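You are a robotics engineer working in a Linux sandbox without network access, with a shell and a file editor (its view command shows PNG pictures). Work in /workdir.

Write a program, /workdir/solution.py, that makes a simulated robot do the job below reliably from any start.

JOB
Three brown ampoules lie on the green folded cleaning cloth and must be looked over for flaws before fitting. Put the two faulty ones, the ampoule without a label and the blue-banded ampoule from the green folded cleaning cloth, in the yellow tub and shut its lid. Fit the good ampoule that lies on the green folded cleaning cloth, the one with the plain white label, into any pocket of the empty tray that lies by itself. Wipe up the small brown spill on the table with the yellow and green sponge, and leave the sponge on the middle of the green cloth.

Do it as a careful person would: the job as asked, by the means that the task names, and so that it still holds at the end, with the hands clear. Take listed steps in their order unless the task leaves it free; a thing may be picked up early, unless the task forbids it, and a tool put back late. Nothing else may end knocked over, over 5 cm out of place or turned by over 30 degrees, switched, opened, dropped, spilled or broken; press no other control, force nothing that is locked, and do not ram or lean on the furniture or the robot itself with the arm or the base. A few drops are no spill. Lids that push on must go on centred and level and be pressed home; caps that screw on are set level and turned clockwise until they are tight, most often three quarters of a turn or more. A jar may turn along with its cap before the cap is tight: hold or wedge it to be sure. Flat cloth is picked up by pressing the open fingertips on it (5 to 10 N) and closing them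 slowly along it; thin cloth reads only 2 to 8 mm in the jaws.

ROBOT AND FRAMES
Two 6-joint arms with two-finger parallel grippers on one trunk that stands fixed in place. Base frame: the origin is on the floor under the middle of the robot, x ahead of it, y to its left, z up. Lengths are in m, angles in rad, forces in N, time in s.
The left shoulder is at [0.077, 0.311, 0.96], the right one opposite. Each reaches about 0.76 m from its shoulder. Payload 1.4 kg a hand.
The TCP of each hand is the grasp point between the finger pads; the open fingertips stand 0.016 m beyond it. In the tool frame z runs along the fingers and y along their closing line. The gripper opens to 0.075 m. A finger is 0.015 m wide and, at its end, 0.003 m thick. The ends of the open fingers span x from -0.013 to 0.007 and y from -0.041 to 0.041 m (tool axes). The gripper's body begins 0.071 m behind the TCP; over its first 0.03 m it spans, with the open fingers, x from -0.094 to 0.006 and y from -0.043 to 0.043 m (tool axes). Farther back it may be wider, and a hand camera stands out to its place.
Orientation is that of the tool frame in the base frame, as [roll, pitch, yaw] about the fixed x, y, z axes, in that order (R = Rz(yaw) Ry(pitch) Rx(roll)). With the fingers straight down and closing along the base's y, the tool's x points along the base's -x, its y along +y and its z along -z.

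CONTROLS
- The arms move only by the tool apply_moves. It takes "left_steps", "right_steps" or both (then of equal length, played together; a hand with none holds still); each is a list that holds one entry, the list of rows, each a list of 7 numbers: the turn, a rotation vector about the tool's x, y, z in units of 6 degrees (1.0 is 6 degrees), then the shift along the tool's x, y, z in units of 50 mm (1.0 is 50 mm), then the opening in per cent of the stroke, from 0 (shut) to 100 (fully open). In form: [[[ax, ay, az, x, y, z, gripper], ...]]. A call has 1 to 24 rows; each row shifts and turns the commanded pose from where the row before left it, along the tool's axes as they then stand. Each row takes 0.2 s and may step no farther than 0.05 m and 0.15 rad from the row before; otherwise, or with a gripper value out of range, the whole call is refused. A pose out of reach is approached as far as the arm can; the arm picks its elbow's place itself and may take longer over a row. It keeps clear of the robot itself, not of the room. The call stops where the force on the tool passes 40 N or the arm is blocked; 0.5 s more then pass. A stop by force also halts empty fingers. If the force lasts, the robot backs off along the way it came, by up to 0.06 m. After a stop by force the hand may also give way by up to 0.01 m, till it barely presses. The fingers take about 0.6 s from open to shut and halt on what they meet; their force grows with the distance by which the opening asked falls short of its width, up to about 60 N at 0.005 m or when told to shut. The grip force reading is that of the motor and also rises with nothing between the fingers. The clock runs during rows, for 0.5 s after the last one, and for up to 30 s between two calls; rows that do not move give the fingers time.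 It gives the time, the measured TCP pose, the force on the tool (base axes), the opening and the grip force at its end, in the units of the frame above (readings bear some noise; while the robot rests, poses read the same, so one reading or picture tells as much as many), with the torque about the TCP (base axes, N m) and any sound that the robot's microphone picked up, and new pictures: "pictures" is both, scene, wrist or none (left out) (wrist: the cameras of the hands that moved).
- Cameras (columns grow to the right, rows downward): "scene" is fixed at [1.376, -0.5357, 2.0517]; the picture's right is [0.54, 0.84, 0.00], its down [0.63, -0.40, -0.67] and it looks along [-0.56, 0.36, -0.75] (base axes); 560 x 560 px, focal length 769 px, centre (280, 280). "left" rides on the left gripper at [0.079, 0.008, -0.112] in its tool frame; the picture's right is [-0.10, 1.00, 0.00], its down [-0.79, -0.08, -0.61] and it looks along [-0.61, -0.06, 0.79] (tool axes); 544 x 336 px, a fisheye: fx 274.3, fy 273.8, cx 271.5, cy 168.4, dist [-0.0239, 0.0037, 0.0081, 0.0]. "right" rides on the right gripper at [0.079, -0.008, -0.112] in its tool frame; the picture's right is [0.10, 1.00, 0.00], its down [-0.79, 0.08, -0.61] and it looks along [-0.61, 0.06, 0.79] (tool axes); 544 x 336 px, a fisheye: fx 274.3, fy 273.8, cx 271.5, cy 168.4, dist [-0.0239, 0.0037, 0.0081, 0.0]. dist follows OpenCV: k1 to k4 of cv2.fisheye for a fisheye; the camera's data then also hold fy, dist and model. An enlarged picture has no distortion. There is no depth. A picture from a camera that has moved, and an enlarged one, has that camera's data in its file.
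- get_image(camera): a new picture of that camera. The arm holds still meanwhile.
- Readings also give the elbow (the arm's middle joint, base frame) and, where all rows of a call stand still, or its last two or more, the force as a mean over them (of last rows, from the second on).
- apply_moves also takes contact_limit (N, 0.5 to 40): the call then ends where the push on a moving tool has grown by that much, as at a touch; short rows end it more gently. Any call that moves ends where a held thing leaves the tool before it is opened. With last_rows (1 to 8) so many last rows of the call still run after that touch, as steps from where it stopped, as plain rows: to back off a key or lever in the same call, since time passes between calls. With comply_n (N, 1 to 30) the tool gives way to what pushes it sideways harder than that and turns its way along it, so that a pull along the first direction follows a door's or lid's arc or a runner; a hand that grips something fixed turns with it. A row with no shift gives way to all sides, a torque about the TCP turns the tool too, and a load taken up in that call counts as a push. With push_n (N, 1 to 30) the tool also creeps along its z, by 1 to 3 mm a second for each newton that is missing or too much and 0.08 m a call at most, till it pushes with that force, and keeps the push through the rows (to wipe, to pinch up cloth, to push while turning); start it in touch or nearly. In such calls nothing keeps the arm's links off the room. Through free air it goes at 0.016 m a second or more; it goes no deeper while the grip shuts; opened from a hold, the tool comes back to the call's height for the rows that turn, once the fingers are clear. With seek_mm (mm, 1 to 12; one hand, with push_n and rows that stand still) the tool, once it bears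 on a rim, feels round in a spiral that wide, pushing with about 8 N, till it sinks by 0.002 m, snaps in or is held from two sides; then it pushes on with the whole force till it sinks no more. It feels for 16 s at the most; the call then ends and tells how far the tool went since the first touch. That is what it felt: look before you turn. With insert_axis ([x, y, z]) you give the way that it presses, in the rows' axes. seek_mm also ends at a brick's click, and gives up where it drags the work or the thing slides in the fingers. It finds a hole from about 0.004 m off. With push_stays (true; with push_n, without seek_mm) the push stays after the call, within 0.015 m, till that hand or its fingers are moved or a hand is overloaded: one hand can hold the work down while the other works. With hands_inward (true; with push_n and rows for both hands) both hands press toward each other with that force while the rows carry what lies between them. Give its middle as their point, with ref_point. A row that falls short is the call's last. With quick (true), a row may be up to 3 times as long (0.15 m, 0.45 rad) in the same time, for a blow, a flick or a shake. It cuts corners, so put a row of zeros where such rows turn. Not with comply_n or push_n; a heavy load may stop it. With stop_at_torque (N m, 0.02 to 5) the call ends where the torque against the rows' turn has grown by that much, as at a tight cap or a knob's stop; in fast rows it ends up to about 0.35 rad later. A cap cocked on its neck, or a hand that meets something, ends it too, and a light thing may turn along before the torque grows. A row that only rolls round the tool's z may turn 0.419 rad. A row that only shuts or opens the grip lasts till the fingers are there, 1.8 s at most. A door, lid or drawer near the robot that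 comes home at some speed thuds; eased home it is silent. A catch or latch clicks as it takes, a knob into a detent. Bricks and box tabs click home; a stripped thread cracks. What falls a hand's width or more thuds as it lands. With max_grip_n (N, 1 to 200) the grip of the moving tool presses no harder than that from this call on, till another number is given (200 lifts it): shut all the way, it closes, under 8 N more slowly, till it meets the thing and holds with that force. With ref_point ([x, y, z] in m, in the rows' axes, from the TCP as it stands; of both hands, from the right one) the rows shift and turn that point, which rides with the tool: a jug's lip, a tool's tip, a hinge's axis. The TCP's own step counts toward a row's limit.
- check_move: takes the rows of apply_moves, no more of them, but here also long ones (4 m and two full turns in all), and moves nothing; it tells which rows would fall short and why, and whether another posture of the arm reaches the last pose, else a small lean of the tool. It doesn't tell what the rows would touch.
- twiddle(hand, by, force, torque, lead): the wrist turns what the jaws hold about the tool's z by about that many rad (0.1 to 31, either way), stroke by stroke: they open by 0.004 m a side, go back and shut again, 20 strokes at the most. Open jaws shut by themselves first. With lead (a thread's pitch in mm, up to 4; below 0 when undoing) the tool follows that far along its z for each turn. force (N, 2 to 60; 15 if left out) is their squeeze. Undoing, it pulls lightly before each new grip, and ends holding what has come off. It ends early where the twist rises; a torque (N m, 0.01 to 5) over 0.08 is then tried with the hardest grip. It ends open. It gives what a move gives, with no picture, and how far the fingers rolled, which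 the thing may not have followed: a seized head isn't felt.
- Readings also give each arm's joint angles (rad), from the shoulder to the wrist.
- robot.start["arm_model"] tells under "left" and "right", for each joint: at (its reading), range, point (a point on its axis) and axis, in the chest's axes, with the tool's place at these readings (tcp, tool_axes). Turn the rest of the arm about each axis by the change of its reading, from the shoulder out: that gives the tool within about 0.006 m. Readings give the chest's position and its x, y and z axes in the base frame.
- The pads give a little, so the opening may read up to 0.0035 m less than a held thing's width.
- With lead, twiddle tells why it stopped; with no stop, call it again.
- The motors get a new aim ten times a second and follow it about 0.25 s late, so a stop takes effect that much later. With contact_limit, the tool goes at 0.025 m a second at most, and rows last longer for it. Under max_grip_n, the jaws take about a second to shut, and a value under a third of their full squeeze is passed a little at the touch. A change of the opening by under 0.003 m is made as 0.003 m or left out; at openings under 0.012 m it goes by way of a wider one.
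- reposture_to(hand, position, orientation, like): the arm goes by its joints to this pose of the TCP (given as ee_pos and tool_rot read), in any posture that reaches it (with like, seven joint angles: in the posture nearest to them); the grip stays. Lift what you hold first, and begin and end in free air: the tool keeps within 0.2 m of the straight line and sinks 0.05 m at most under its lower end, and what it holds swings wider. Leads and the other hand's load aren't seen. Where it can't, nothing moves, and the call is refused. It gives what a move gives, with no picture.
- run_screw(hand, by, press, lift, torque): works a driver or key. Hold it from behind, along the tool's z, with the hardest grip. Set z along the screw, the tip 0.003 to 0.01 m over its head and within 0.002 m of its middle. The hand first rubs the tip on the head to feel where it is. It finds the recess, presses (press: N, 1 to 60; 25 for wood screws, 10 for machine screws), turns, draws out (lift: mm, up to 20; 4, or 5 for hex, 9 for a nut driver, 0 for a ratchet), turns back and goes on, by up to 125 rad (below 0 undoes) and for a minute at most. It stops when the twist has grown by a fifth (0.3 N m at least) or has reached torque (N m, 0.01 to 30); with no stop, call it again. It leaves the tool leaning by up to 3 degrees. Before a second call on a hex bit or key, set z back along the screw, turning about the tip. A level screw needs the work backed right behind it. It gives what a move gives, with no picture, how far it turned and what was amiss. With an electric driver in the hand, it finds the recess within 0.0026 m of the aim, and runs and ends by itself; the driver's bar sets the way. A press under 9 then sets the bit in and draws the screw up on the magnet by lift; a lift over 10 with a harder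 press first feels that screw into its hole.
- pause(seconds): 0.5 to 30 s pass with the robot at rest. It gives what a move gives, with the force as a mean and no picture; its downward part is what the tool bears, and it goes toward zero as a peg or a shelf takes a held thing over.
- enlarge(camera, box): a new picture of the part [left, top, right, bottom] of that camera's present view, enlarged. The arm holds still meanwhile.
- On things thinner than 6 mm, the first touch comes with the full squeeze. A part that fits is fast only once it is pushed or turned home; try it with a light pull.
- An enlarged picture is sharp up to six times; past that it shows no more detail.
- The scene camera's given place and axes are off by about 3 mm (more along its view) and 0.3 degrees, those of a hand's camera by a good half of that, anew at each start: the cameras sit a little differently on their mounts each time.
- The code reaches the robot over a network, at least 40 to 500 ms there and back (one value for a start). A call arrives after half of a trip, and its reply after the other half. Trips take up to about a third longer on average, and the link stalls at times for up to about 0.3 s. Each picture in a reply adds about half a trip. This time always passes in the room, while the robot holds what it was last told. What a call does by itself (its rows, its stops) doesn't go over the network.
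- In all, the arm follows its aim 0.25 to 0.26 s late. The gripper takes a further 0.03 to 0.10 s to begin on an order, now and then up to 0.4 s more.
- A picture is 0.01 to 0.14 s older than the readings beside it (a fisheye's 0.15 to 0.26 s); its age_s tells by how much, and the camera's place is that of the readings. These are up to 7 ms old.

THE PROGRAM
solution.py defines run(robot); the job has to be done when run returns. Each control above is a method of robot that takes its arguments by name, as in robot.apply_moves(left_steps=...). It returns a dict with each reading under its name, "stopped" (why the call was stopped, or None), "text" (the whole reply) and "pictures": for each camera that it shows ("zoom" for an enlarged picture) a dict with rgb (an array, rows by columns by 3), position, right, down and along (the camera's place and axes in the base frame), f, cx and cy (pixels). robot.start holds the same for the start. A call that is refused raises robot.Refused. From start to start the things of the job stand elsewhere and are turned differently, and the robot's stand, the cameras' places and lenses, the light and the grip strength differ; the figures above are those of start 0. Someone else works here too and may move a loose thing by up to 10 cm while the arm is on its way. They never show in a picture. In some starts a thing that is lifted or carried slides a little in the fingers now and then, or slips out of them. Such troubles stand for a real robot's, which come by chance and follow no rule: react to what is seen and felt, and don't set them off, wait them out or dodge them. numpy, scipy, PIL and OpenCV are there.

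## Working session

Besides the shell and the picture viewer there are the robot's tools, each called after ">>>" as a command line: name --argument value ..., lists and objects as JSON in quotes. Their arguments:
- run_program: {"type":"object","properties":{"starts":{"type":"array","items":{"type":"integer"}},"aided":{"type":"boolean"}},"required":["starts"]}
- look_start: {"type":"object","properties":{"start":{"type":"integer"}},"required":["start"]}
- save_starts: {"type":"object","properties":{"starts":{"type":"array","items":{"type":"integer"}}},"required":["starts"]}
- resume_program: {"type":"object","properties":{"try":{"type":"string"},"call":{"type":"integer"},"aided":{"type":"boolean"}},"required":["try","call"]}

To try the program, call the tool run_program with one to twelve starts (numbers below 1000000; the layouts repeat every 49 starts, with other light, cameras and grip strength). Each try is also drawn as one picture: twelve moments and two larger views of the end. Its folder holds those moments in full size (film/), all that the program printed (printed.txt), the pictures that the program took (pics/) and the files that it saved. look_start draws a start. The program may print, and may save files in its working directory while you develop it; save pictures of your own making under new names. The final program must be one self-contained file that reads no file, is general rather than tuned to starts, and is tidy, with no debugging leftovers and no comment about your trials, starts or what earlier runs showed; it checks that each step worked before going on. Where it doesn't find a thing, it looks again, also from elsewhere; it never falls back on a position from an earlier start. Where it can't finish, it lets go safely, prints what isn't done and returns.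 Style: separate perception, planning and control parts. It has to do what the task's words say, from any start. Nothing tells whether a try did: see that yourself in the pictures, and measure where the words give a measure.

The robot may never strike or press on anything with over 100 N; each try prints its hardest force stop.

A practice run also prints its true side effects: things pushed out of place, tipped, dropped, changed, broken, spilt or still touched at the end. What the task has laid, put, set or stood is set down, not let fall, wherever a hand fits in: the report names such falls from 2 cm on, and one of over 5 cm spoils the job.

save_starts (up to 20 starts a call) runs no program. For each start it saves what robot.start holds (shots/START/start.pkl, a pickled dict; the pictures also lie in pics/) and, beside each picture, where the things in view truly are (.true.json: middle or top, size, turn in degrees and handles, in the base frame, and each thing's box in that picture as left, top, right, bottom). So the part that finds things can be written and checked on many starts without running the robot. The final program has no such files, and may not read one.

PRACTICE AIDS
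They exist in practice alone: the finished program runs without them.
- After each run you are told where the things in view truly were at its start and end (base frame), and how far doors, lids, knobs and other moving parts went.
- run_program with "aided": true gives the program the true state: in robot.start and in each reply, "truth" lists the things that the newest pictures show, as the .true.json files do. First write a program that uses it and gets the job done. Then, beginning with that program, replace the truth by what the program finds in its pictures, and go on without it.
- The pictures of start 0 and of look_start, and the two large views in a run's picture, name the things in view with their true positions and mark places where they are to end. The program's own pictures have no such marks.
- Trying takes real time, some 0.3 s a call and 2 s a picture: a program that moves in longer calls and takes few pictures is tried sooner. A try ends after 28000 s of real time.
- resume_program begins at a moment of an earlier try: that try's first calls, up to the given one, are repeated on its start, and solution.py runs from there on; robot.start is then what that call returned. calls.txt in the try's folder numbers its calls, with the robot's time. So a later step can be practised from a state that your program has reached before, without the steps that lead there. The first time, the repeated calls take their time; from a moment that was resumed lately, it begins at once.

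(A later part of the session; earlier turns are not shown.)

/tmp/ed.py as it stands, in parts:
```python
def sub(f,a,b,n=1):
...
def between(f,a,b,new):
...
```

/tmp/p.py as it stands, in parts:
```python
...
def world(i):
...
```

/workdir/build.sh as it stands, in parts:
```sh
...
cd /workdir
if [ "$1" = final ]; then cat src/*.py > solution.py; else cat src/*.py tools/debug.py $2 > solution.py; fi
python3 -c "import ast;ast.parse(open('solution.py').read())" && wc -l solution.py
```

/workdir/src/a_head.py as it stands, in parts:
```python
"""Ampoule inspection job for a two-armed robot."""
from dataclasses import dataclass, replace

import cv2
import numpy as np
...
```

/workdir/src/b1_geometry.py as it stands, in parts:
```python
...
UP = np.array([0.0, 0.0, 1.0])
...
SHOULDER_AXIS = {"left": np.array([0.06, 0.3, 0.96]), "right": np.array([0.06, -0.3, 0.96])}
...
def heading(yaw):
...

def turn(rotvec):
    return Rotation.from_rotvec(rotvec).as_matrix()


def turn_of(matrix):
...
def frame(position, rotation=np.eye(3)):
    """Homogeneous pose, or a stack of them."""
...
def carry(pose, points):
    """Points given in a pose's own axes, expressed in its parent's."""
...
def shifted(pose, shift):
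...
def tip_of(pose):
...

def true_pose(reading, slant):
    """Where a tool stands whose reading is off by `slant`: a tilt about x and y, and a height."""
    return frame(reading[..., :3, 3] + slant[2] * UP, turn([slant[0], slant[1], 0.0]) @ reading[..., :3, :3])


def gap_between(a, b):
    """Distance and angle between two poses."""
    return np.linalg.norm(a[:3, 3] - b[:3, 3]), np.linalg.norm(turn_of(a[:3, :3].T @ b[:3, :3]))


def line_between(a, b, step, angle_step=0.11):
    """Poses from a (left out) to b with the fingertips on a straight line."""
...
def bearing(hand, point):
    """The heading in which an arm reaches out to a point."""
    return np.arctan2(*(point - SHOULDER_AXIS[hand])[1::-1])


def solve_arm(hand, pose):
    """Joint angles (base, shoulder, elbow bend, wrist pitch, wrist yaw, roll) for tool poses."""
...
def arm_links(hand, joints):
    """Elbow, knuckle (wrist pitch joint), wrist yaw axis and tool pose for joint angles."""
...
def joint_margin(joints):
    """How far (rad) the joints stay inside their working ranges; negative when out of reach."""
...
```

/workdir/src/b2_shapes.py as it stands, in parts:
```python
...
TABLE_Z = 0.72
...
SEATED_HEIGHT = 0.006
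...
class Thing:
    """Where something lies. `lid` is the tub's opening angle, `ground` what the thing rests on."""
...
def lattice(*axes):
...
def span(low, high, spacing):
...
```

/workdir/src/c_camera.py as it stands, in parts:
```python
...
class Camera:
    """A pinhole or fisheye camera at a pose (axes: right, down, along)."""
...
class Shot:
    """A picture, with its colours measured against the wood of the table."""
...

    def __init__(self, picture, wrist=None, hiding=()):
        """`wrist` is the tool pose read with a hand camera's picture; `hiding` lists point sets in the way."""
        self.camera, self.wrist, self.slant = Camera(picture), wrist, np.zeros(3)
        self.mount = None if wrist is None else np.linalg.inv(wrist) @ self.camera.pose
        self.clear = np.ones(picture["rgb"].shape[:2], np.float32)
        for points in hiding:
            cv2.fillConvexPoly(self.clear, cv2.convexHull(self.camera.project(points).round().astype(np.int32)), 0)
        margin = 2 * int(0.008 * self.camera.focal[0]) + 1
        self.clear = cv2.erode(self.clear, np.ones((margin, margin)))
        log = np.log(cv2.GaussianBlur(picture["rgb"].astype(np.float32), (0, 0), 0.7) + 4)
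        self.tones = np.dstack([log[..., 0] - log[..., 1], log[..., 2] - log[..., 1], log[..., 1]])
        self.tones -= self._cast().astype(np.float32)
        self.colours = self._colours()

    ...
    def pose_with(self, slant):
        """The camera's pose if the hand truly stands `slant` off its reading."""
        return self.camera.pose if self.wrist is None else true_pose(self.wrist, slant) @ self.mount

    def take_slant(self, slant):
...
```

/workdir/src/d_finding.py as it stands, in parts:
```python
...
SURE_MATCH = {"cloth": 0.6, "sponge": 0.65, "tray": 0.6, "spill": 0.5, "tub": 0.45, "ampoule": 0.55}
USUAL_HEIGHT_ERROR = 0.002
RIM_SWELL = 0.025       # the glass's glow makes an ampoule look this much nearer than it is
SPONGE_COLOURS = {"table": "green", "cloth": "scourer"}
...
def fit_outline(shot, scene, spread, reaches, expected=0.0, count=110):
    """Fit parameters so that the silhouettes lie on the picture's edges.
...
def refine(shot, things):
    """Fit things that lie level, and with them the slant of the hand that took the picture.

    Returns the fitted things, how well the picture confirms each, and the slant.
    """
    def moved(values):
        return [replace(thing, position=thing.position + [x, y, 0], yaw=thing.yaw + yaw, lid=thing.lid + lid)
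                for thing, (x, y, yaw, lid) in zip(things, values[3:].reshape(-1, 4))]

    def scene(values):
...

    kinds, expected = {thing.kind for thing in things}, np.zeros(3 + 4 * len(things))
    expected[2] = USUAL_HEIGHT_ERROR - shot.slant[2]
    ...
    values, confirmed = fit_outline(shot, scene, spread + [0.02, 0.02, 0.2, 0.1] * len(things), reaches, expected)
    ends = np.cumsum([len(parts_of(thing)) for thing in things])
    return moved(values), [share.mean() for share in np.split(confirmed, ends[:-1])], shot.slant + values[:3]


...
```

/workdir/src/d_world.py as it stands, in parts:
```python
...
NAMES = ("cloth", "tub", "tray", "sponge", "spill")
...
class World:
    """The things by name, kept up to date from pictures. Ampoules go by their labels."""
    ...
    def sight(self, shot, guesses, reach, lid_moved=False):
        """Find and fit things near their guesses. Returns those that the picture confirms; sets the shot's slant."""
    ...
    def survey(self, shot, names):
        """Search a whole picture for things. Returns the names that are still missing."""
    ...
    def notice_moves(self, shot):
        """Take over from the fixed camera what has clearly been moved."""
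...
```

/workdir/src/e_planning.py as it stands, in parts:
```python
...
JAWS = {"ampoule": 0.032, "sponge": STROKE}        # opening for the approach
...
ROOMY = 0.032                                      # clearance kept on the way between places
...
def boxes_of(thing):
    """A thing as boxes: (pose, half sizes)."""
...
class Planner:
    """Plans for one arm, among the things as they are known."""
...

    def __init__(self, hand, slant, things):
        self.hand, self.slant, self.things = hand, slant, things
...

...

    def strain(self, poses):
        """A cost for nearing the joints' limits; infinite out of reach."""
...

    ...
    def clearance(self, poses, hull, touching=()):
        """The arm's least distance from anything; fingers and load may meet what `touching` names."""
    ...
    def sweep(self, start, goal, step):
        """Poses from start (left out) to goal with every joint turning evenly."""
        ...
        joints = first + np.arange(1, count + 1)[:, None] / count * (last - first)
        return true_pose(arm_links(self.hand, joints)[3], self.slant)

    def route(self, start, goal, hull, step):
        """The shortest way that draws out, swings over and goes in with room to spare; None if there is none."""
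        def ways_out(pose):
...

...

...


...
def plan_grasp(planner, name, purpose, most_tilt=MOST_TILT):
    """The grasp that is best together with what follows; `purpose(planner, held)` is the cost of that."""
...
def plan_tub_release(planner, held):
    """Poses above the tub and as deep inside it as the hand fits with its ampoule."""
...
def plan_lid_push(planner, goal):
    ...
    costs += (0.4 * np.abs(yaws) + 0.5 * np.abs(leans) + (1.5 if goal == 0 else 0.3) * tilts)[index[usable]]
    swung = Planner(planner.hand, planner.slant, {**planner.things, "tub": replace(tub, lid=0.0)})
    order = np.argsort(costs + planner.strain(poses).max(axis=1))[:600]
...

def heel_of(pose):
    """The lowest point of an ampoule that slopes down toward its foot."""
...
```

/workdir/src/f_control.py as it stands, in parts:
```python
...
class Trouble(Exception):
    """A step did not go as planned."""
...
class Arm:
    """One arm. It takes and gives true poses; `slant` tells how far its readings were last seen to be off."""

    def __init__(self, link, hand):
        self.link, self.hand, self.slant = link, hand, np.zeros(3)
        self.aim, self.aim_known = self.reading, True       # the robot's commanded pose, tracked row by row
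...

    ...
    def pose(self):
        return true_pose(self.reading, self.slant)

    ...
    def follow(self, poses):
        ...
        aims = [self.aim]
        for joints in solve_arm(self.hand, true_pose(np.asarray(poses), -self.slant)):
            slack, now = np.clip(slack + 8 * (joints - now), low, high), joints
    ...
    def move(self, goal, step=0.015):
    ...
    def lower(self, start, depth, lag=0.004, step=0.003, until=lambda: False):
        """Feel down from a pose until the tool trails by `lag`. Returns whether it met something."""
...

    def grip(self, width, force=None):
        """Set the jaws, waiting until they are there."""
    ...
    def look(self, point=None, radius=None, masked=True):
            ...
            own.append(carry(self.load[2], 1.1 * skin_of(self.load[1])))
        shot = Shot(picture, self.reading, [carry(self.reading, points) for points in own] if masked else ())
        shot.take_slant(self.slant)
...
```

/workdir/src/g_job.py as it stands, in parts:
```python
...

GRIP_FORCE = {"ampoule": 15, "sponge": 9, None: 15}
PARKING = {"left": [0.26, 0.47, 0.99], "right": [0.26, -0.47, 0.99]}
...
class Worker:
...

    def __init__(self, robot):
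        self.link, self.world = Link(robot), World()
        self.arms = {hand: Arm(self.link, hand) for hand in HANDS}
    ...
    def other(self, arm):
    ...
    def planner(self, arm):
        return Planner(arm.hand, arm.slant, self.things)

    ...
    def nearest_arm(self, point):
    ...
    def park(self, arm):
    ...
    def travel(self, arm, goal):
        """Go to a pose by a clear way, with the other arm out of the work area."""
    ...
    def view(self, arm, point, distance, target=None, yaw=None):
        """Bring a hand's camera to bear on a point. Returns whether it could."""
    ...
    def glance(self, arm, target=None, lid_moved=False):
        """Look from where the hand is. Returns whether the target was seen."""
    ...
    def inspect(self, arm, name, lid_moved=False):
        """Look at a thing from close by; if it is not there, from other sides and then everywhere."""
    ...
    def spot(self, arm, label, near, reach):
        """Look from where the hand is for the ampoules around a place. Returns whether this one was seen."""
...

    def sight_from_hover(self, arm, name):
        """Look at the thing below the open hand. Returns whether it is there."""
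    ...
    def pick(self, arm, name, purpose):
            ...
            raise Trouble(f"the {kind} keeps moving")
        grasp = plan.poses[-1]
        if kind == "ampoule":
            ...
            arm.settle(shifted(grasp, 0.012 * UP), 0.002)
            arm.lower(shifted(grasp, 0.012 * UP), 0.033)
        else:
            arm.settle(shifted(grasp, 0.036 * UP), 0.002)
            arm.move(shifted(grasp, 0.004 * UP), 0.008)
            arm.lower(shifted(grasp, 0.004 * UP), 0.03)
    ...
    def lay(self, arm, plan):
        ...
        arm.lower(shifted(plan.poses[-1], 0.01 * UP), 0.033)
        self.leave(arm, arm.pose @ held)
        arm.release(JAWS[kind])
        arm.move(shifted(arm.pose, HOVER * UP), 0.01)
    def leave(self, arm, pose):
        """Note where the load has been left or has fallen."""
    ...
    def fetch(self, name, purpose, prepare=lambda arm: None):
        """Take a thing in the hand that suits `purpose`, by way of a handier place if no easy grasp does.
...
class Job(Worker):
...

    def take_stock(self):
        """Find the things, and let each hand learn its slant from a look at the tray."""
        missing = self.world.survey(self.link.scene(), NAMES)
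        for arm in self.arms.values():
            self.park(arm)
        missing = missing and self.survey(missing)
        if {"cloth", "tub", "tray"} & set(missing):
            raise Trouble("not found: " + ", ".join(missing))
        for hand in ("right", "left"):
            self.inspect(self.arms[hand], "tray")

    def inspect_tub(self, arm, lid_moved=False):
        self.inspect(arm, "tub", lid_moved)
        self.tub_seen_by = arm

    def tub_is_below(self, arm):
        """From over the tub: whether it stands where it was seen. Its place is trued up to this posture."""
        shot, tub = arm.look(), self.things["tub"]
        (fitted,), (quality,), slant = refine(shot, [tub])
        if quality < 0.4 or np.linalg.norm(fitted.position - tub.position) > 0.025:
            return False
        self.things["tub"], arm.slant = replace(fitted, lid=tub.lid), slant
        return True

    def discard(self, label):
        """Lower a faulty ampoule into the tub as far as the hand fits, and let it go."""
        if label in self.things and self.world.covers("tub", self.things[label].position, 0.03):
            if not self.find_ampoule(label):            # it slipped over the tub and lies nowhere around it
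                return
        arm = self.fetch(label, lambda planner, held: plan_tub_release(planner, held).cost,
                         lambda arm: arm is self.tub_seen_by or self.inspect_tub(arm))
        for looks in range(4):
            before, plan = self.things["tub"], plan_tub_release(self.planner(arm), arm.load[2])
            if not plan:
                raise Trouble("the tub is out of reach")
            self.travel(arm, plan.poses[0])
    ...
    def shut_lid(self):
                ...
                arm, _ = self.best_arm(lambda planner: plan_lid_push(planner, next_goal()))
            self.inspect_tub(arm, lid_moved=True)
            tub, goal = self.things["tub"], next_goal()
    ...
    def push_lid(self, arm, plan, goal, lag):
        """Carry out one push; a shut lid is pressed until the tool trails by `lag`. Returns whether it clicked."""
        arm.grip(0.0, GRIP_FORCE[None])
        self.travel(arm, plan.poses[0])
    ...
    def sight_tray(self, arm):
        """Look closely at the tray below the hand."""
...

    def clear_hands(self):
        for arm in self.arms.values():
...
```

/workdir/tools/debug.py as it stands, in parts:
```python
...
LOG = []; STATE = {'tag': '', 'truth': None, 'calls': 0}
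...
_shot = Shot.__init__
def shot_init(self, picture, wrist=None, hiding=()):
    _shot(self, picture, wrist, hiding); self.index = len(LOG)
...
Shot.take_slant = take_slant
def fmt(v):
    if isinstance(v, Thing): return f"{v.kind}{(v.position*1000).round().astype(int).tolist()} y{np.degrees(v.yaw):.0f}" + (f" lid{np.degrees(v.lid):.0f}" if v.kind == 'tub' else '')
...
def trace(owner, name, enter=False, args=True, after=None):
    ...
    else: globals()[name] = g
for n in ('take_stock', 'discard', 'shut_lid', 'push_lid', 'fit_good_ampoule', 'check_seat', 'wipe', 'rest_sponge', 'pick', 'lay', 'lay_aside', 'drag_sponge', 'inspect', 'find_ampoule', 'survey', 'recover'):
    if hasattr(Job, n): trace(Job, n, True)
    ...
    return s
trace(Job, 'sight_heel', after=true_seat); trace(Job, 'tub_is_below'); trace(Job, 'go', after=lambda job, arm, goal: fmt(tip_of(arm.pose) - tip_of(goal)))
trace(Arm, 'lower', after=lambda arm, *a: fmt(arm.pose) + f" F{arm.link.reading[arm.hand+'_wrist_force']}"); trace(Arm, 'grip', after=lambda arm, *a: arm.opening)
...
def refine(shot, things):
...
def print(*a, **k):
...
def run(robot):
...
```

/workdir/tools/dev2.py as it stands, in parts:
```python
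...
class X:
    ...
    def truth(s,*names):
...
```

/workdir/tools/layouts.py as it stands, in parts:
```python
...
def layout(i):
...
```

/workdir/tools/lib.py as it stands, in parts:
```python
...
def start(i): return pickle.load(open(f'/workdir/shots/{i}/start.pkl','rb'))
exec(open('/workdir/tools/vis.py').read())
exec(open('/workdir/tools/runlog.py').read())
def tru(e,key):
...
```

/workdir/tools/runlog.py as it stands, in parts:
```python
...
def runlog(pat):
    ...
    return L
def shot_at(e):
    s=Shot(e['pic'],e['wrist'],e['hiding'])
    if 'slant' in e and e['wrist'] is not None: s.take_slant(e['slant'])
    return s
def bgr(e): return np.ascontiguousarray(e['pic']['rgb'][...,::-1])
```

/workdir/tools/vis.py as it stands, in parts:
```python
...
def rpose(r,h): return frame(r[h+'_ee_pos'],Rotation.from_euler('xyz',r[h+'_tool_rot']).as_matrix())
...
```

```bash
cd /workdir && python3 -c "import scipy;print(scipy.__version__)"; cat /tmp/t1.py; cat /tmp/ed.py; cat > /tmp/t2.py <<'EOF'
exec(open('/workdir/tools/lib.py').read())
out=[]
for i in range(49):
    s=Shot(start(i)['pictures']['scene']); w=World(); miss=w.survey(s,('tray',)); L=layout(i)
    if miss: print(i,'missing'); continue
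    t=w.things['tray']; out.append(np.r_[(t.position[:2]-L['tray'])*1000,t.yaw*1000])
    if np.abs(out[-1][:2]).max()>8 or abs(out[-1][2])>15: print(i,out[-1].round(),refine(s,[t])[1])
print(np.mean(out,0),np.std(out,0))
EOF
python3 /tmp/t2.py
```

```text
1.16.1
import sys; sys.path.insert(0,'/workdir/tools')
from lib import *
import time
cam=sys.argv[1]; res={}
for i in range(49):
    s=start(i); L=layout(i); sh=shot_of(s['pictures'][cam],cam,s)
    tr=dict(cloth=(*L['cloth'],0),tray=(*L['tray'],0),spill=(*(L['tray']+[0.005,-0.17]),0),sponge=L['sponge'],tub=L['tub']); cl=None
    for k in tr:
        th=Thing(k,np.array([0,0,TABLE_Z]),lid=np.radians(120))
        sc,f=search(sh,th,avoid=[(cl.position,0.11)] if k=='sponge' else ())[0]; q=1
        if k=='cloth': cl=f
        if parts_of(f): (f,),(q,),sl=refine(sh,[f])
        e=(f.position[:2]-tr[k][:2])*1000; ey=np.degrees(wrap(f.yaw-tr[k][2],SYMMETRY[k] or 1e-9))
        res.setdefault(k,[]).append((i,sc,q,np.linalg.norm(e),ey,*e))
for k,r in res.items():
    r=np.array(r); ok=(r[:,3]<(25 if cam=='scene' else 70))&(abs(r[:,4])<(10 if k!='cloth' else 99))
    print(k,'right',ok.sum(),'mean err',r[ok,5:].mean(0).round(1),'sd',r[ok,5:].std(0).round(1),'low:',[(int(a[0]),round(float(a[1]),2),round(float(a[2]),2)) for a in r[ok][np.argsort(r[ok,1])[:6]]],'minq',r[ok,2].min().round(2))
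    print('    wrong:',[(int(a[0]),round(float(a[1]),2),round(float(a[2]),2),int(a[3]),int(a[4])) for a in r[~ok][np.argsort(-r[~ok,1])[:7]]])

def sub(f,a,b,n=1):
    f='/workdir/'+f; s=open(f).read(); assert s.count(a)>=1,(f,a); open(f,'w').write(s.replace(a,b) if n==0 else s.replace(a,b,n))
def between(f,a,b,new):
    f='/workdir/'+f; s=open(f).read(); i=s.index(a); j=s.index(b,i) if b else len(s); open(f,'w').write(s[:i]+new+s[j:])
0 missing
4 missing
5 missing
7 [ 7.  7. 19.] [np.float64(0.7363636363636363)]
24 [ 9. -2.  2.] [np.float64(0.8636363636363636)]
29 [ 3. 11. -4.] [np.float64(0.9545454545454546)]
33 [10.  2.  4.] [np.float64(0.9090909090909091)]
35 missing
37 missing
40 missing
45 [-11.  -5.   1.] [np.float64(0.990909090909091)]
46 [-9. -5. -1.] [np.float64(0.9818181818181818)]
47 [ 8. -2. -4.] [np.float64(0.9)]
[ 0.1489  0.3901 -0.1834] [4.7003 3.8889 4.7474]
```

```bash
cd /workdir && cp -r src /tmp/src_023 && cat > /tmp/e1.py <<'EOF'
exec(open('/tmp/ed.py').read())
G='src/b1_geometry.py'
between(G,'def true_pose(','def gap_between','''def slanted(pose, slant):
    """A pose tilted about the base's x and y and raised, by the three parts of `slant`."""
    return frame(pose[..., :3, 3] + slant[2] * UP, turn([slant[0], slant[1], 0.0]) @ pose[..., :3, :3])


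''')
sub(G,'''def turn(rotvec):
    return Rotation.from_rotvec(rotvec).as_matrix()
''','''def turn(rotvec):
    shape = np.shape(rotvec)
    return Rotation.from_rotvec(np.reshape(rotvec, (-1, 3))).as_matrix().reshape(*shape, 3)
''')
sub(G,'''    return np.arctan2(*(point - SHOULDER_AXIS[hand])[1::-1])
''','''    offset = point - SHOULDER_AXIS[hand]
    return np.arctan2(offset[..., 1], offset[..., 0])
''')
open('/workdir/'+G,'a').write('''

class Skew:
    """How far a hand truly stands from where its motors read it."""

    def __init__(self, hand):
        self.hand, self.learnt = hand, False
        self.shift, self.twist = np.zeros(3), np.zeros(3)       # the usual skew, in axes that swing with the arm
        self.slant = np.zeros(3)                                # what the last picture showed beyond that

    def _swing(self, reading):
        return turn(bearing(self.hand, reading[..., :3, 3])[..., None] * UP)

    def _offset(self, pose, swing):
        return frame(pose[..., :3, 3] + swing @ self.shift, turn(swing @ self.twist) @ pose[..., :3, :3])

    def usual_pose(self, reading):
        return self._offset(reading, self._swing(reading))

    def true_pose(self, reading):
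        return slanted(self.usual_pose(reading), self.slant)

    def reading(self, true_pose):
        pose = slanted(true_pose, -self.slant)
        return self._offset(pose, -self._swing(self._offset(pose, -self._swing(pose))))

    def learn(self, reading, true_pose):
        swing = self._swing(reading)
        self.shift = (true_pose - reading)[:3, 3] @ swing
        self.twist = turn_of(true_pose[:3, :3] @ reading[:3, :3].T) @ swing
        self.slant, self.learnt = np.zeros(3), True
''')
C='src/c_camera.py'
between(C,'    def __init__(self, picture, wrist=None','        self.clear = np.ones','''    def __init__(self, picture, reading=None, skew=None, hiding=()):
        """A hand's picture comes with that hand's `reading` and `skew`; `hiding` lists point sets in the way."""
        self.camera, self.wrist, self.slant, self.tilt_doubt = Camera(picture), None, np.zeros(3), 0.0
''')
sub(C,'''        margin = 2 * int(0.008''','''        if skew:
            self.wrist, self.mount = skew.usual_pose(reading), np.linalg.inv(reading) @ self.camera.pose
            self.tilt_doubt = 0.02 if skew.learnt else 0.07
            self.take_slant(skew.slant)
        margin = 2 * int(0.008''')
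sub(C,'''        """The camera's pose if the hand truly stands `slant` off its reading."""
        return self.camera.pose if self.wrist is None else true_pose(self.wrist, slant) @ self.mount''','''        """The camera's pose if the hand stands `slant` off its usual skew."""
        return self.camera.pose if self.wrist is None else slanted(self.wrist, slant) @ self.mount''')
F='src/d_finding.py'
sub(F,'USUAL_HEIGHT_ERROR = 0.002\n','')
between(F,'    kinds, expected = {thing.kind','    ends = np.cumsum([len(parts_of','''    expected = np.append(-shot.slant, np.zeros(4 * len(things)))
    reaches = (0.012, 0.008, 0.004, 0.002, 0.0012)
    if things[0].kind == "ampoule":
        reaches = (0.003, 0.002, 0.001, 0.0006) if things[0].ground == "cloth" else (0.003, 0.002, 0.0012)
    if any(thing.kind in ("tub", "tray") for thing in things):
        spread = [shot.tilt_doubt + 1e-5] * 2 + [0.004]
    elif things[0].kind == "sponge" or things[0].ground == "cloth":      # their outlines tell little of the tilt
        spread = [0.006, 0.006, 0.003]
    else:                                   # too faint an outline to tell the slant by
        spread, expected = [1e-5] * 3, 0.0
    values, confirmed = fit_outline(shot, scene, spread + [0.02, 0.02, 0.2, 0.1] * len(things), reaches, expected)
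''')
P='src/e_planning.py'
between(P,'    def __init__(self, hand, slant, things)','    def strain','''    def __init__(self, skew, things):
        self.hand, self.skew, self.things = skew.hand, skew, things
        self.boxes = self.FURNITURE + [(name, *box) for name, thing in things.items() for box in boxes_of(thing)]

    def without(self, name):
        return Planner(self.skew, {key: thing for key, thing in self.things.items() if key != name})

    def joints(self, poses):
        return solve_arm(self.hand, self.skew.reading(poses))

''')
sub(P,'return true_pose(arm_links(self.hand, joints)[3], self.slant)','return self.skew.true_pose(arm_links(self.hand, joints)[3])')
sub(P,'Planner(planner.hand, planner.slant, {','Planner(planner.skew, {')
between(P,'    def route(self','\n\n# ====','''    def ways_out(self, pose):
        """A pose, and the poses within reach that lie higher, back along the fingers or closer to the robot."""
        inward = -heading(bearing(self.hand, pose[:3, 3]) + np.array([0, 0.9, -0.9]))
        backs = np.vstack([np.outer([0, -0.035, -0.08], pose[:3, 2]), 0.05 * inward, 0.11 * inward])
        shifts = np.concatenate([backs + rise * UP for rise in (0, 0.025, 0.055, 0.1, 0.15, 0.2)])[1:]
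        ways = frame(pose[:3, 3] + shifts, pose[:3, :3])
        return np.concatenate([[pose], ways[np.isfinite(self.strain(ways))]])

    def route(self, start, goal, hull, step):
        """The shortest way that draws out, swings over and goes in with room to spare; None if there is none."""
        ends = np.array([start, goal])
        end_gaps = self.clearance(ends, hull)

        def lack_along(first, path):
            """By how much a path comes closer to things than it should; infinite where it may touch them."""
            dense = np.concatenate([path, (path + np.concatenate([[first], path[:-1]])) / 2])
            away = np.linalg.norm(tip_of(dense)[:, None] - tip_of(ends), axis=-1)
            gap = self.clearance(dense, hull)
            lack = np.max(np.minimum(ROOMY, (end_gaps + 0.25 * away).min(axis=1)) - gap)
            return lack if gap.min() > min(0.004, end_gaps.min() - 0.002) else np.inf

        outs, overs = ways = self.ways_out(start), self.ways_out(goal)
        leg_lack = cache(lambda end, way: way and lack_along(ends[end], line_between(ends[end], ways[end][way], step)))
        out_length, in_length = (np.linalg.norm(tip_of(way) - tip_of(way[0]), axis=1) for way in ways)
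        lengths = 1.2 * (out_length[:, None] + in_length) + np.linalg.norm(tip_of(outs)[:, None] - tip_of(overs), axis=-1)
        best, least_lack = None, 0.7 * ROOMY
        for out, over in zip(*np.unravel_index(np.argsort(lengths, axis=None), lengths.shape)):
            lack = max(leg_lack(0, out), leg_lack(1, over))
            if lack < least_lack - 0.001:
                swing = self.sweep(outs[out], overs[over], step)
                lack = max(lack, lack_along(outs[out], swing))
            if lack < least_lack - 0.001:
                best, least_lack = np.concatenate([line_between(start, outs[out], step)[:None if out else 0], swing,
                                                   line_between(overs[over], goal, step)[:None if over else 0]]), lack
                if lack < 0.002:
                    break
        return best
''')
sub('src/a_head.py','from dataclasses import dataclass, replace\n','from dataclasses import dataclass, replace\nfrom functools import cache\n')
K='src/f_control.py'
sub(K,'''It takes and gives true poses; `slant` tells how far its readings were last seen to be off."""''','''It takes and gives true poses, which are its readings corrected by its `skew`."""''')
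sub(K,'self.link, self.hand, self.slant = link, hand, np.zeros(3)','self.link, self.hand, self.skew = link, hand, Skew(hand)')
sub(K,'return true_pose(self.reading, self.slant)','return self.skew.true_pose(self.reading)')
sub(K,'true_pose(np.asarray(poses), -self.slant)','self.skew.reading(np.asarray(poses))')
between(K,'        shot = Shot(picture, self.reading','','''        return Shot(picture, self.reading, self.skew, [carry(self.reading, points) for points in own] if masked else ())
''')
sub(K,'''    def grip(self, width''','''    def ease(self):
        """Take the push off what the tool has met."""
        self.move(shifted(self.pose, 0.0005 * UP))

    def grip(self, width''')
J='src/g_job.py'
sub(J,'Planner(arm.hand, arm.slant, self.things)','Planner(arm.skew, self.things)')
sub(J,'arm.slant','arm.skew.slant',0)
EOF
python3 /tmp/e1.py; python3 --version; grep -n "slant" src/g_job.py; grep -rn "true_pose\|Planner(" tools/*.py /tmp/p.py | cut -c1-140
```

```text
Python 3.13.15
63:        arm.skew.slant = shot.slant
94:        arm.skew.slant = shot.slant
268:        """Find the things, and let each hand learn its slant from a look at the tray."""
285:        (fitted,), (quality,), slant = refine(shot, [tub])
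288:        self.things["tub"], arm.skew.slant = replace(fitted, lid=tub.lid), slant
368:        self.things["tray"], arm.skew.slant = found["tray"], shot.slant
/tmp/p.py:11:    r=[(f(Planner(h,np.zeros(3),T)),h) for h in HANDS]; return min(r,key=lambda a:a[0].cost)
```

```bash
cd /workdir && cat > /tmp/e2.py <<'EOF'
exec(open('/tmp/ed.py').read())
J='src/g_job.py'
between(J,'    def __init__(self, robot):\n        super().__init__','    def tub_is_below','''    def take_stock(self):
        """Find the things, and let the hands learn their skews."""
        missing = self.world.survey(self.link.scene(), NAMES)
        for arm in self.arms.values():
            self.park(arm)
        missing = missing and self.survey(missing)
        if {"cloth", "tub", "tray"} & set(missing):
            raise Trouble("not found: " + ", ".join(missing))
        self.learn_skews()

    def learn_skews(self):
        """Let both hands and the fixed camera look at the tray; they have to agree on where it lies."""
        def sight_with(arm):
            self.inspect(arm, "tray")
            self.sight_tray(arm)
            return self.things["tray"], arm.reading, arm.pose

        left, right = self.arms.values()
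        others, (first, _, _) = dict(self.things), sight_with(right)
        self.park(right)
        scene = self.link.scene()
        fixed = self.world.sight(scene, {"tray": first}, 0.06).get("tray")
        sights = {arm: sight_with(arm) for arm in (left, right)}
        if np.linalg.norm(sights[right][0].position - first.position) > 0.008:
            raise Trouble("the tray has been moved")
        trays = [fixed] if fixed else [tray for tray, _, _ in sights.values()]
        tray = replace(first, position=np.mean([each.position for each in trays], axis=0),
                       yaw=np.mean([each.yaw for each in trays]))
        for arm, (seen, reading, pose) in sights.items():
            arm.skew.learn(reading, tray.pose @ np.linalg.inv(seen.pose) @ pose)
        self.things.update(others, tray=tray)
        self.world.notice_moves(scene)
        self.inspect(self.nearest_arm(self.things["tub"].position), "tub")

''')
sub(J,'''        arm = self.fetch(label, lambda planner, held: plan_tub_release(planner, held).cost,
                         lambda arm: arm is self.tub_seen_by or self.inspect_tub(arm))''','''        arm = self.fetch(label, lambda planner, held: plan_tub_release(planner, held).cost)''')
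sub(J,'self.inspect_tub(arm)','self.inspect(arm, "tub")')
sub(J,'self.inspect_tub(arm, lid_moved=True)','self.inspect(arm, "tub", lid_moved=True)')
sub(J,'GRIP_FORCE = {"ampoule": 15, "sponge": 9, None: 15}','GRIP_FORCE = {"ampoule": 15, "sponge": 9, "nothing": 15}')
sub(J,'GRIP_FORCE[None]','GRIP_FORCE["nothing"]')
between(J,'    def sight_from_hover','        grasp = plan.poses[-1]','''    def sight_from_here(self, arm, name, reach):
        """Look for a thing from where the open hand is. Returns whether it is there."""
        thing = self.things[name]
        if thing.kind == "sponge":
            return self.glance(arm, name)
        if thing.ground != "cloth":
            self.glance(arm)
        return self.spot(arm, name, thing.position, reach)

    def hover(self, arm, name, purpose):
        """Bring the open hand over a thing until its own camera confirms the place. Returns the grasp's plan."""
        confirmed = False
        for _ in range(5):
            plan = plan_grasp(self.planner(arm), name, purpose)
            if not plan:
                raise Trouble(f"no grasp on the {self.things[name].kind} is within reach")
            distance, angle = gap_between(arm.pose, plan.poses[0])
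            if confirmed and distance < 0.02 and angle < 0.25:
                return plan
            self.travel(arm, plan.poses[0])
            place, confirmed = self.things[name].position, self.sight_from_here(arm, name, 0.04)
            if not confirmed:                           # the fingers may hide it
                if not self.view(arm, place, 0.25) or not self.sight_from_here(arm, name, 0.1):
                    break
                confirmed = np.linalg.norm(self.things[name].position - place) < 0.008
                if confirmed:
                    self.travel(arm, plan.poses[0])
        raise Trouble(f"the {self.things[name].kind} is no longer where it was")

    def pick(self, arm, name, purpose):
        """Hover over a thing, feel for the ground beside it, grip it and lift it."""
        kind = self.things[name].kind
        self.park(self.other(arm))
        arm.grip(JAWS[kind])
        plan = self.hover(arm, name, purpose)
''')
sub(J,'''            arm.lower(shifted(grasp, 0.012 * UP), 0.033)
        else:''','''            arm.lower(shifted(grasp, 0.012 * UP), 0.033)
            if self.things[name].ground != "cloth":
                arm.ease()
        else:''')
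sub(J,'''        self.leave(arm, arm.pose @ held)
        arm.release''','''        arm.ease()
        self.leave(arm, arm.pose @ held)
        arm.release''')
D='tools/debug.py'
between(D,'def shot_init(','def fmt(v)','''def shot_init(self, picture, reading=None, skew=None, hiding=()):
    self.index = len(LOG)
    p = dict(picture); p['rgb'] = cv2.imencode('.png', picture['rgb'])[1]
    LOG.append(dict(tag=STATE['tag'], pic=p, wrist=reading, hiding=hiding, truth=STATE['truth'], call=STATE['calls'], skew=skew and dict(vars(skew))))
    _shot(self, picture, reading, skew, hiding)
Shot.__init__ = shot_init
''')
sub(D,"trace(Job, 'sight_heel'","trace(Skew, 'learn', args=False, after=lambda s, *a: s.hand + fmt(s.shift) + fmt(s.twist)); trace(Job, 'sight_heel'")
between('tools/runlog.py','def shot_at','def bgr','''def shot_at(e):
    if e['wrist'] is None: return Shot(e['pic'])
    k=Skew('left')
    if e.get('skew'): vars(k).update(e['skew'])
    else: k.slant=e.get('slant',np.zeros(3))
    return Shot(e['pic'],e['wrist'],k,e['hiding'])
''')
EOF
python3 /tmp/e2.py; sed -i 's/Planner(h,np.zeros(3),T)/Planner(Skew(h),T)/' /tmp/p.py; cat tools/vis.py | head -30
cat > /tmp/r2.py <<'EOF'
exec(open('/workdir/tools/lib.py').read())
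sl,T,a,b,hull=pickle.load(open('/tmp/route.pkl','rb')); k=Skew('right'); k.slant=sl
P=Planner(k,{n:Thing(*v) for n,v in T.items()}); import time; t=time.time(); p=P.route(a,b,hull,0.02); print(time.time()-t)
if p is not None: print((tip_of(p)[::3]*1000).round().astype(int).tolist(),(P.clearance(p,hull)*1000).round(),joint_margin(P.joints(p)).min())
k.shift=np.array([.02,-.02,.003]);k.twist=np.array([.05,.12,-.05]); print(gap_between(k.true_pose(k.reading(a)),a))
EOF
python3 /tmp/r2.py
```

```text
def draw(shot,rgb,parts,pose=None,col=(0,0,255)):
    im=np.ascontiguousarray(rgb[...,::-1])
    for c,k in parts:
        w,p,n=silhouette(shot.camera,pose if pose is not None else shot.camera.pose,k,90)
        for q in p:
            if abs(q).max()<2000: cv2.circle(im,tuple((q*16).round().astype(int)),12,col,-1,cv2.LINE_AA,4)
    return im
def hiding(W,op): return [carry(W,p) for p in (finger_points(1,op,0.01),finger_points(-1,op,0.01),palm_points(0.02)[:, :])]
def rpose(r,h): return frame(r[h+'_ee_pos'],Rotation.from_euler('xyz',r[h+'_tool_rot']).as_matrix())
def shot_of(pic,cam,r):
    if cam=='scene': return Shot(pic)
    W=rpose(r,cam); return Shot(pic,W,hiding(W,r[cam+'_opening']))
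0.6329476833343506
[[399, 173, 785], [404, 155, 841], [410, 137, 898], [427, 101, 917], [446, 57, 921], [464, 14, 929], [480, -27, 940], [497, -56, 931], [519, -67, 881]] [41. 57. 56. 58. 60. 62. 66. 74. 86. 88. 75. 62. 50. 42. 34. 33. 35. 35. 42. 51. 61. 57. 55. 54. 52. 46. 34.] 0.17878432553361057
(np.float64(3.5451700287043445e-05), np.float64(0.00016281121471225748))
```

```bash
cd /workdir && sed -i "s/W=rpose(r,cam); return Shot(pic,W,hiding(W,r\[cam+'_opening'\]))/W=rpose(r,cam); return Shot(pic,W,Skew(cam),hiding(W,r[cam+'_opening']))/" tools/vis.py && cat > tools/mock.py <<'EOF'
# kinematic dry run of the whole job: ideal arms, true places instead of pictures
exec(open('/workdir/tools/lib.py').read())
import time
def world(i):
    L=layout(i%49); P=lambda p,z=TABLE_Z:np.array([p[0],p[1],z])
    T=dict(cloth=Thing('cloth',P(L['cloth'])),tray=Thing('tray',P(L['tray'])),spill=Thing('spill',P(L['tray']+[0,-0.17])),
      sponge=Thing('sponge',P(L['sponge']),L['sponge'][2]),tub=Thing('tub',P(L['tub']),L['tub'][2],np.radians(120)))
    for n,y in(('plain',-0.055),('blue',0),('bare',0.05)): T[n]=Thing('ampoule',P(L['cloth']+[0.006,y],0.7452),ground='cloth')
    if i>=49:
        g=np.random.default_rng(i)
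        for n,s in(('tub',.006),('sponge',.006),('tray',.004),('spill',.005)): T[n]=replace(T[n],position=T[n].position+[*g.normal(0,s,2),0],yaw=T[n].yaw+g.normal(0,.05 if n!='tray' else .02))
    return T
class FakeLink:
    def __init__(s,robot): s.reading=dict(robot); s.sounds=''; s.at_rest=True
    def call(s,*a,**k): pass
    def scene(s): return None
class FakeArm(Arm):
    reading=None; opening=0.075
    def __init__(s,link,hand): s.link,s.hand,s.skew,s.load=link,hand,Skew(hand),None; s.reading=rpose(link.reading,hand); s.worst=1; s.job=None
    def follow(s,poses):
        poses=np.asarray(poses); q=solve_arm(s.hand,s.skew.reading(poses)); m=joint_margin(q).min()
        if m<s.worst: s.worst=m; s.where=STEP[0]
        s.reading=s.skew.reading(poses[-1]); return True
    def lower(s,start,depth,*a,**k): s.move(shifted(start,-(0.012 if s.load or s.opening!=.075 else 0.01)*UP)); s.link.sounds='click'; return True
    def grip(s,width,force=None): s.opening=width if width>0 else {.032:.0095,.075:.05}.get(s.opening,0) if force and STEP[0]!='shut_lid' else 0
    def look(s,*a,**k): return None
Link,Arm=FakeLink,FakeArm; STEP=['']; EV=[]
def free(self,shots,radius):
    pts=lattice(span(.24+radius,.62,.01),span(-.45,.42,.01),[TABLE_Z]); ok=np.ones(len(pts),bool)
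    for n,t in self.things.items():
        for pose,half in boxes_of(t) or [(t.pose,np.array([.03,.03,0]))]:
            if pose[2,3]<.8: ok&=np.linalg.norm(np.maximum(np.abs(carry(np.linalg.inv(pose),pts))-half,0)[:,:2],axis=1)>radius
    tr=self.things['tray'].position; ok&=(pts[:,0]>tr[0]-0.085+radius)&(pts[:,0]<tr[0]+.2)&(pts[:,1]>tr[1]-.27)
    return pts[ok]
World.free_places=free; World.notice_moves=lambda *a:None
lies_seated=lambda *a:True; spill_left=lambda *a:(0,None,True)
class Fake(Job):
    def take_stock(s):
        s.truth=world(s.i); s.things.update({k:v for k,v in s.truth.items() if k in NAMES})
        for a in s.arms.values(): s.park(a)
        for h in('right','left','right'): s.inspect(s.arms[h],'tray')
        s.inspect(s.nearest_arm(s.things['tub'].position),'tub')
        if s.i>=49:
            g=np.random.default_rng(s.i+1)
            for a in s.arms.values(): a.skew.shift=g.normal(0,[.006,.008,.003]); a.skew.twist=g.normal(0,[.025,.045,.035])
    def survey(s,names): return names
    def glance(s,arm,target=None,lid_moved=False): return True
    def spot(s,arm,label,near,reach):
        s.things.update({k:v for k,v in s.truth.items() if v.kind=='ampoule'}); return label in s.things
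    def pick(s,arm,name,p):
        Job.pick(s,arm,name,p); s.truth.pop(name,None); EV.append(f"{name[:2]}{arm.hand[0].upper()}{np.degrees(np.arccos(-arm.pose[2,2])):.0f}")
    def leave(s,arm,pose): Job.leave(s,arm,pose); s.truth[arm.load[0]]=s.things[arm.load[0]]
    def drag_sponge(s): EV.append('DRAG'); Job.drag_sponge(s)
    def tub_is_below(s,arm): return True
    def sight_tray(s,arm): pass
    def sight_seat(s,*a): return frame([0.0005,a[-1],SEATED_HEIGHT])
    def lead_into_pocket(s,arm,pocket,slope):
        if slope<.38: EV.append(f'slope{np.degrees(slope):.0f}')
        return Job.lead_into_pocket(s,arm,pocket,slope)
    def sight_heel(s,arm): return heel_of(np.linalg.inv(s.things['tray'].pose)@arm.pose@arm.load[2])
    def push_lid(s,arm,plan,goal,lag): EV.append(f"l{arm.hand[0].upper()}{plan.cost:.0f}"); return Job.push_lid(s,arm,plan,goal,lag)
for n in('discard','shut_lid','fit_good_ampoule','wipe','rest_sponge','clear_hands'):
    def w(s,*a,n=n): STEP[0]=n; return getattr(Job,n)(s,*a)
    setattr(Fake,n,w)
_print=print
def print(*a):
    if not a[0].startswith('done'): EV.append('!!'+' '.join(map(str,a))[:70])
if __name__=='__main__':
  for i in eval(sys.argv[1]):
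    t=time.time(); EV.clear(); j=Fake(start(i%49)); j.i=i; j.run()
    lim=[f"LIMIT {a.hand} {a.worst:.2f} {a.where}" for a in j.arms.values() if a.worst<-0.03]
    ev=[e for k,e in enumerate(EV) if e not in EV[:k] or not e.startswith('!!')]
    _print(i,f'({i%49})',*ev,*lim,f'{time.time()-t:.0f}s',flush=True)
EOF
(OMP_NUM_THREADS=1 python3 tools/mock.py "range(0,25)" > /tmp/m1.txt 2>&1 & OMP_NUM_THREADS=1 python3 tools/mock.py "range(25,49)" > /tmp/m2.txt 2>&1; wait); cat /tmp/m1.txt /tmp/m2.txt
```

```text
0 (0) baL6 blL6 lR1 lR1 plL6 spR31 7s
1 (1) baL6 blL6 lR3 lR1 plL6 spR36 6s
2 (2) baL6 blL6 lL1 lR1 plL6 spR30 5s
3 (3) baL6 blL6 lR1 lR1 plL6 slope18 spR18 LIMIT right -0.05 clear_hands 6s
4 (4) baL6 blL6 lL2 lL1 plL6 slope18 spR36 6s
5 (5) baL6 blL6 lR1 lR1 plL6 spR30 6s
6 (6) baL6 blR42 lL1 lR1 plL6 spR30 7s
7 (7) baL6 blL6 lR1 lR1 plL6 spR36 5s
8 (8) baL6 blL6 lL1 lR1 plL6 spR30 6s
9 (9) baL6 blL6 lR4 lR2 plL6 slope18 spR24 5s
10 (10) baR42 blR30 lL1 lR1 plL6 spR24 6s
11 (11) baL6 blL6 lR2 lR2 plL6 spR36 6s
12 (12) baL6 blL6 lL1 lL1 plL6 spR36 6s
13 (13) baL6 blL6 lL4 lR2 plL6 slope18 spR24 5s
14 (14) baL6 blR18 lR1 lR1 plL6 slope18 spR30 6s
15 (15) baL6 blL6 lL1 lR1 plL6 spR30 6s
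16 (16) baL6 blL6 lR2 lR2 plL6 slope18 spR36 5s
17 (17) baL6 blL6 lL2 lL1 plL6 slope18 spR24 5s
18 (18) baL6 blL6 lR1 lR1 plL6 spR37 6s
19 (19) baL6 blL6 lL1 lR1 plL6 spR36 8s
20 (20) baL6 blL6 lR1 lR1 plL6 spR36 5s
21 (21) baL6 blL6 lR1 lR1 plL6 spR36 5s
22 (22) baL6 blL6 lR3 lR1 plL6 spR24 5s
23 (23) baL6 blL6 lL3 lR2 plL6 slope18 spR24 5s
24 (24) baL6 blL6 lR2 lR2 plL12 spR30 4s
25 (25) baL6 blL6 lR1 lR1 plL6 spR36 5s
26 (26) baL6 blL6 lR3 lR2 plL6 slope18 spR36 5s
27 (27) baL6 blL6 lR1 lR1 plL6 slope18 spR36 6s
28 (28) baL12 blL12 lR1 lR1 plL6 spR30 7s
29 (29) baL6 blL6 lL1 lR1 plL6 slope18 spR24 6s
30 (30) baL6 blL6 lL1 lR1 plL6 slope18 spR24 7s
31 (31) baL6 blL6 lR3 lR2 plL12 spR30 5s
32 (32) baL6 blL6 lL3 lR1 plL6 slope18 spR36 6s
33 (33) baL6 blR18 lL1 lR1 plL6 slope18 spR18 5s
34 (34) baR36 blR18 lR1 lR1 plL6 slope18 spR18 7s
35 (35) baL6 blL6 lL1 lR1 plL6 spR30 5s
36 (36) baL6 blL6 lR2 lR2 plL6 spR36 5s
37 (37) baL6 blL6 lR1 lR1 plL6 spR36 5s
38 (38) baL6 blR30 lR1 lR1 plL6 spR18 7s
39 (39) baL6 blL6 lR1 lR1 plL6 slope18 spR24 6s
40 (40) baL6 blL6 lL1 lR1 plL6 spR36 7s
41 (41) baL6 baR18 blR42 lL1 lR1 plL6 spR30 8s
42 (42) baL6 baR18 blR42 lL1 lR1 plL12 spR30 6s
43 (43) baL6 blL6 lR1 lR1 plL12 spR30 5s
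44 (44) baL6 blL6 lL1 lL1 plL6 DRAG spR36 7s
45 (45) baL6 blL6 lL1 lR1 plL6 slope18 spR18 6s
46 (46) baL6 blL6 lL1 lR1 plL6 slope18 spR24 6s
47 (47) baL6 blL6 lL3 lR2 plL6 slope18 spR36 5s
48 (48) baL6 blL6 lR1 lR1 plL6 spR36 5s
```

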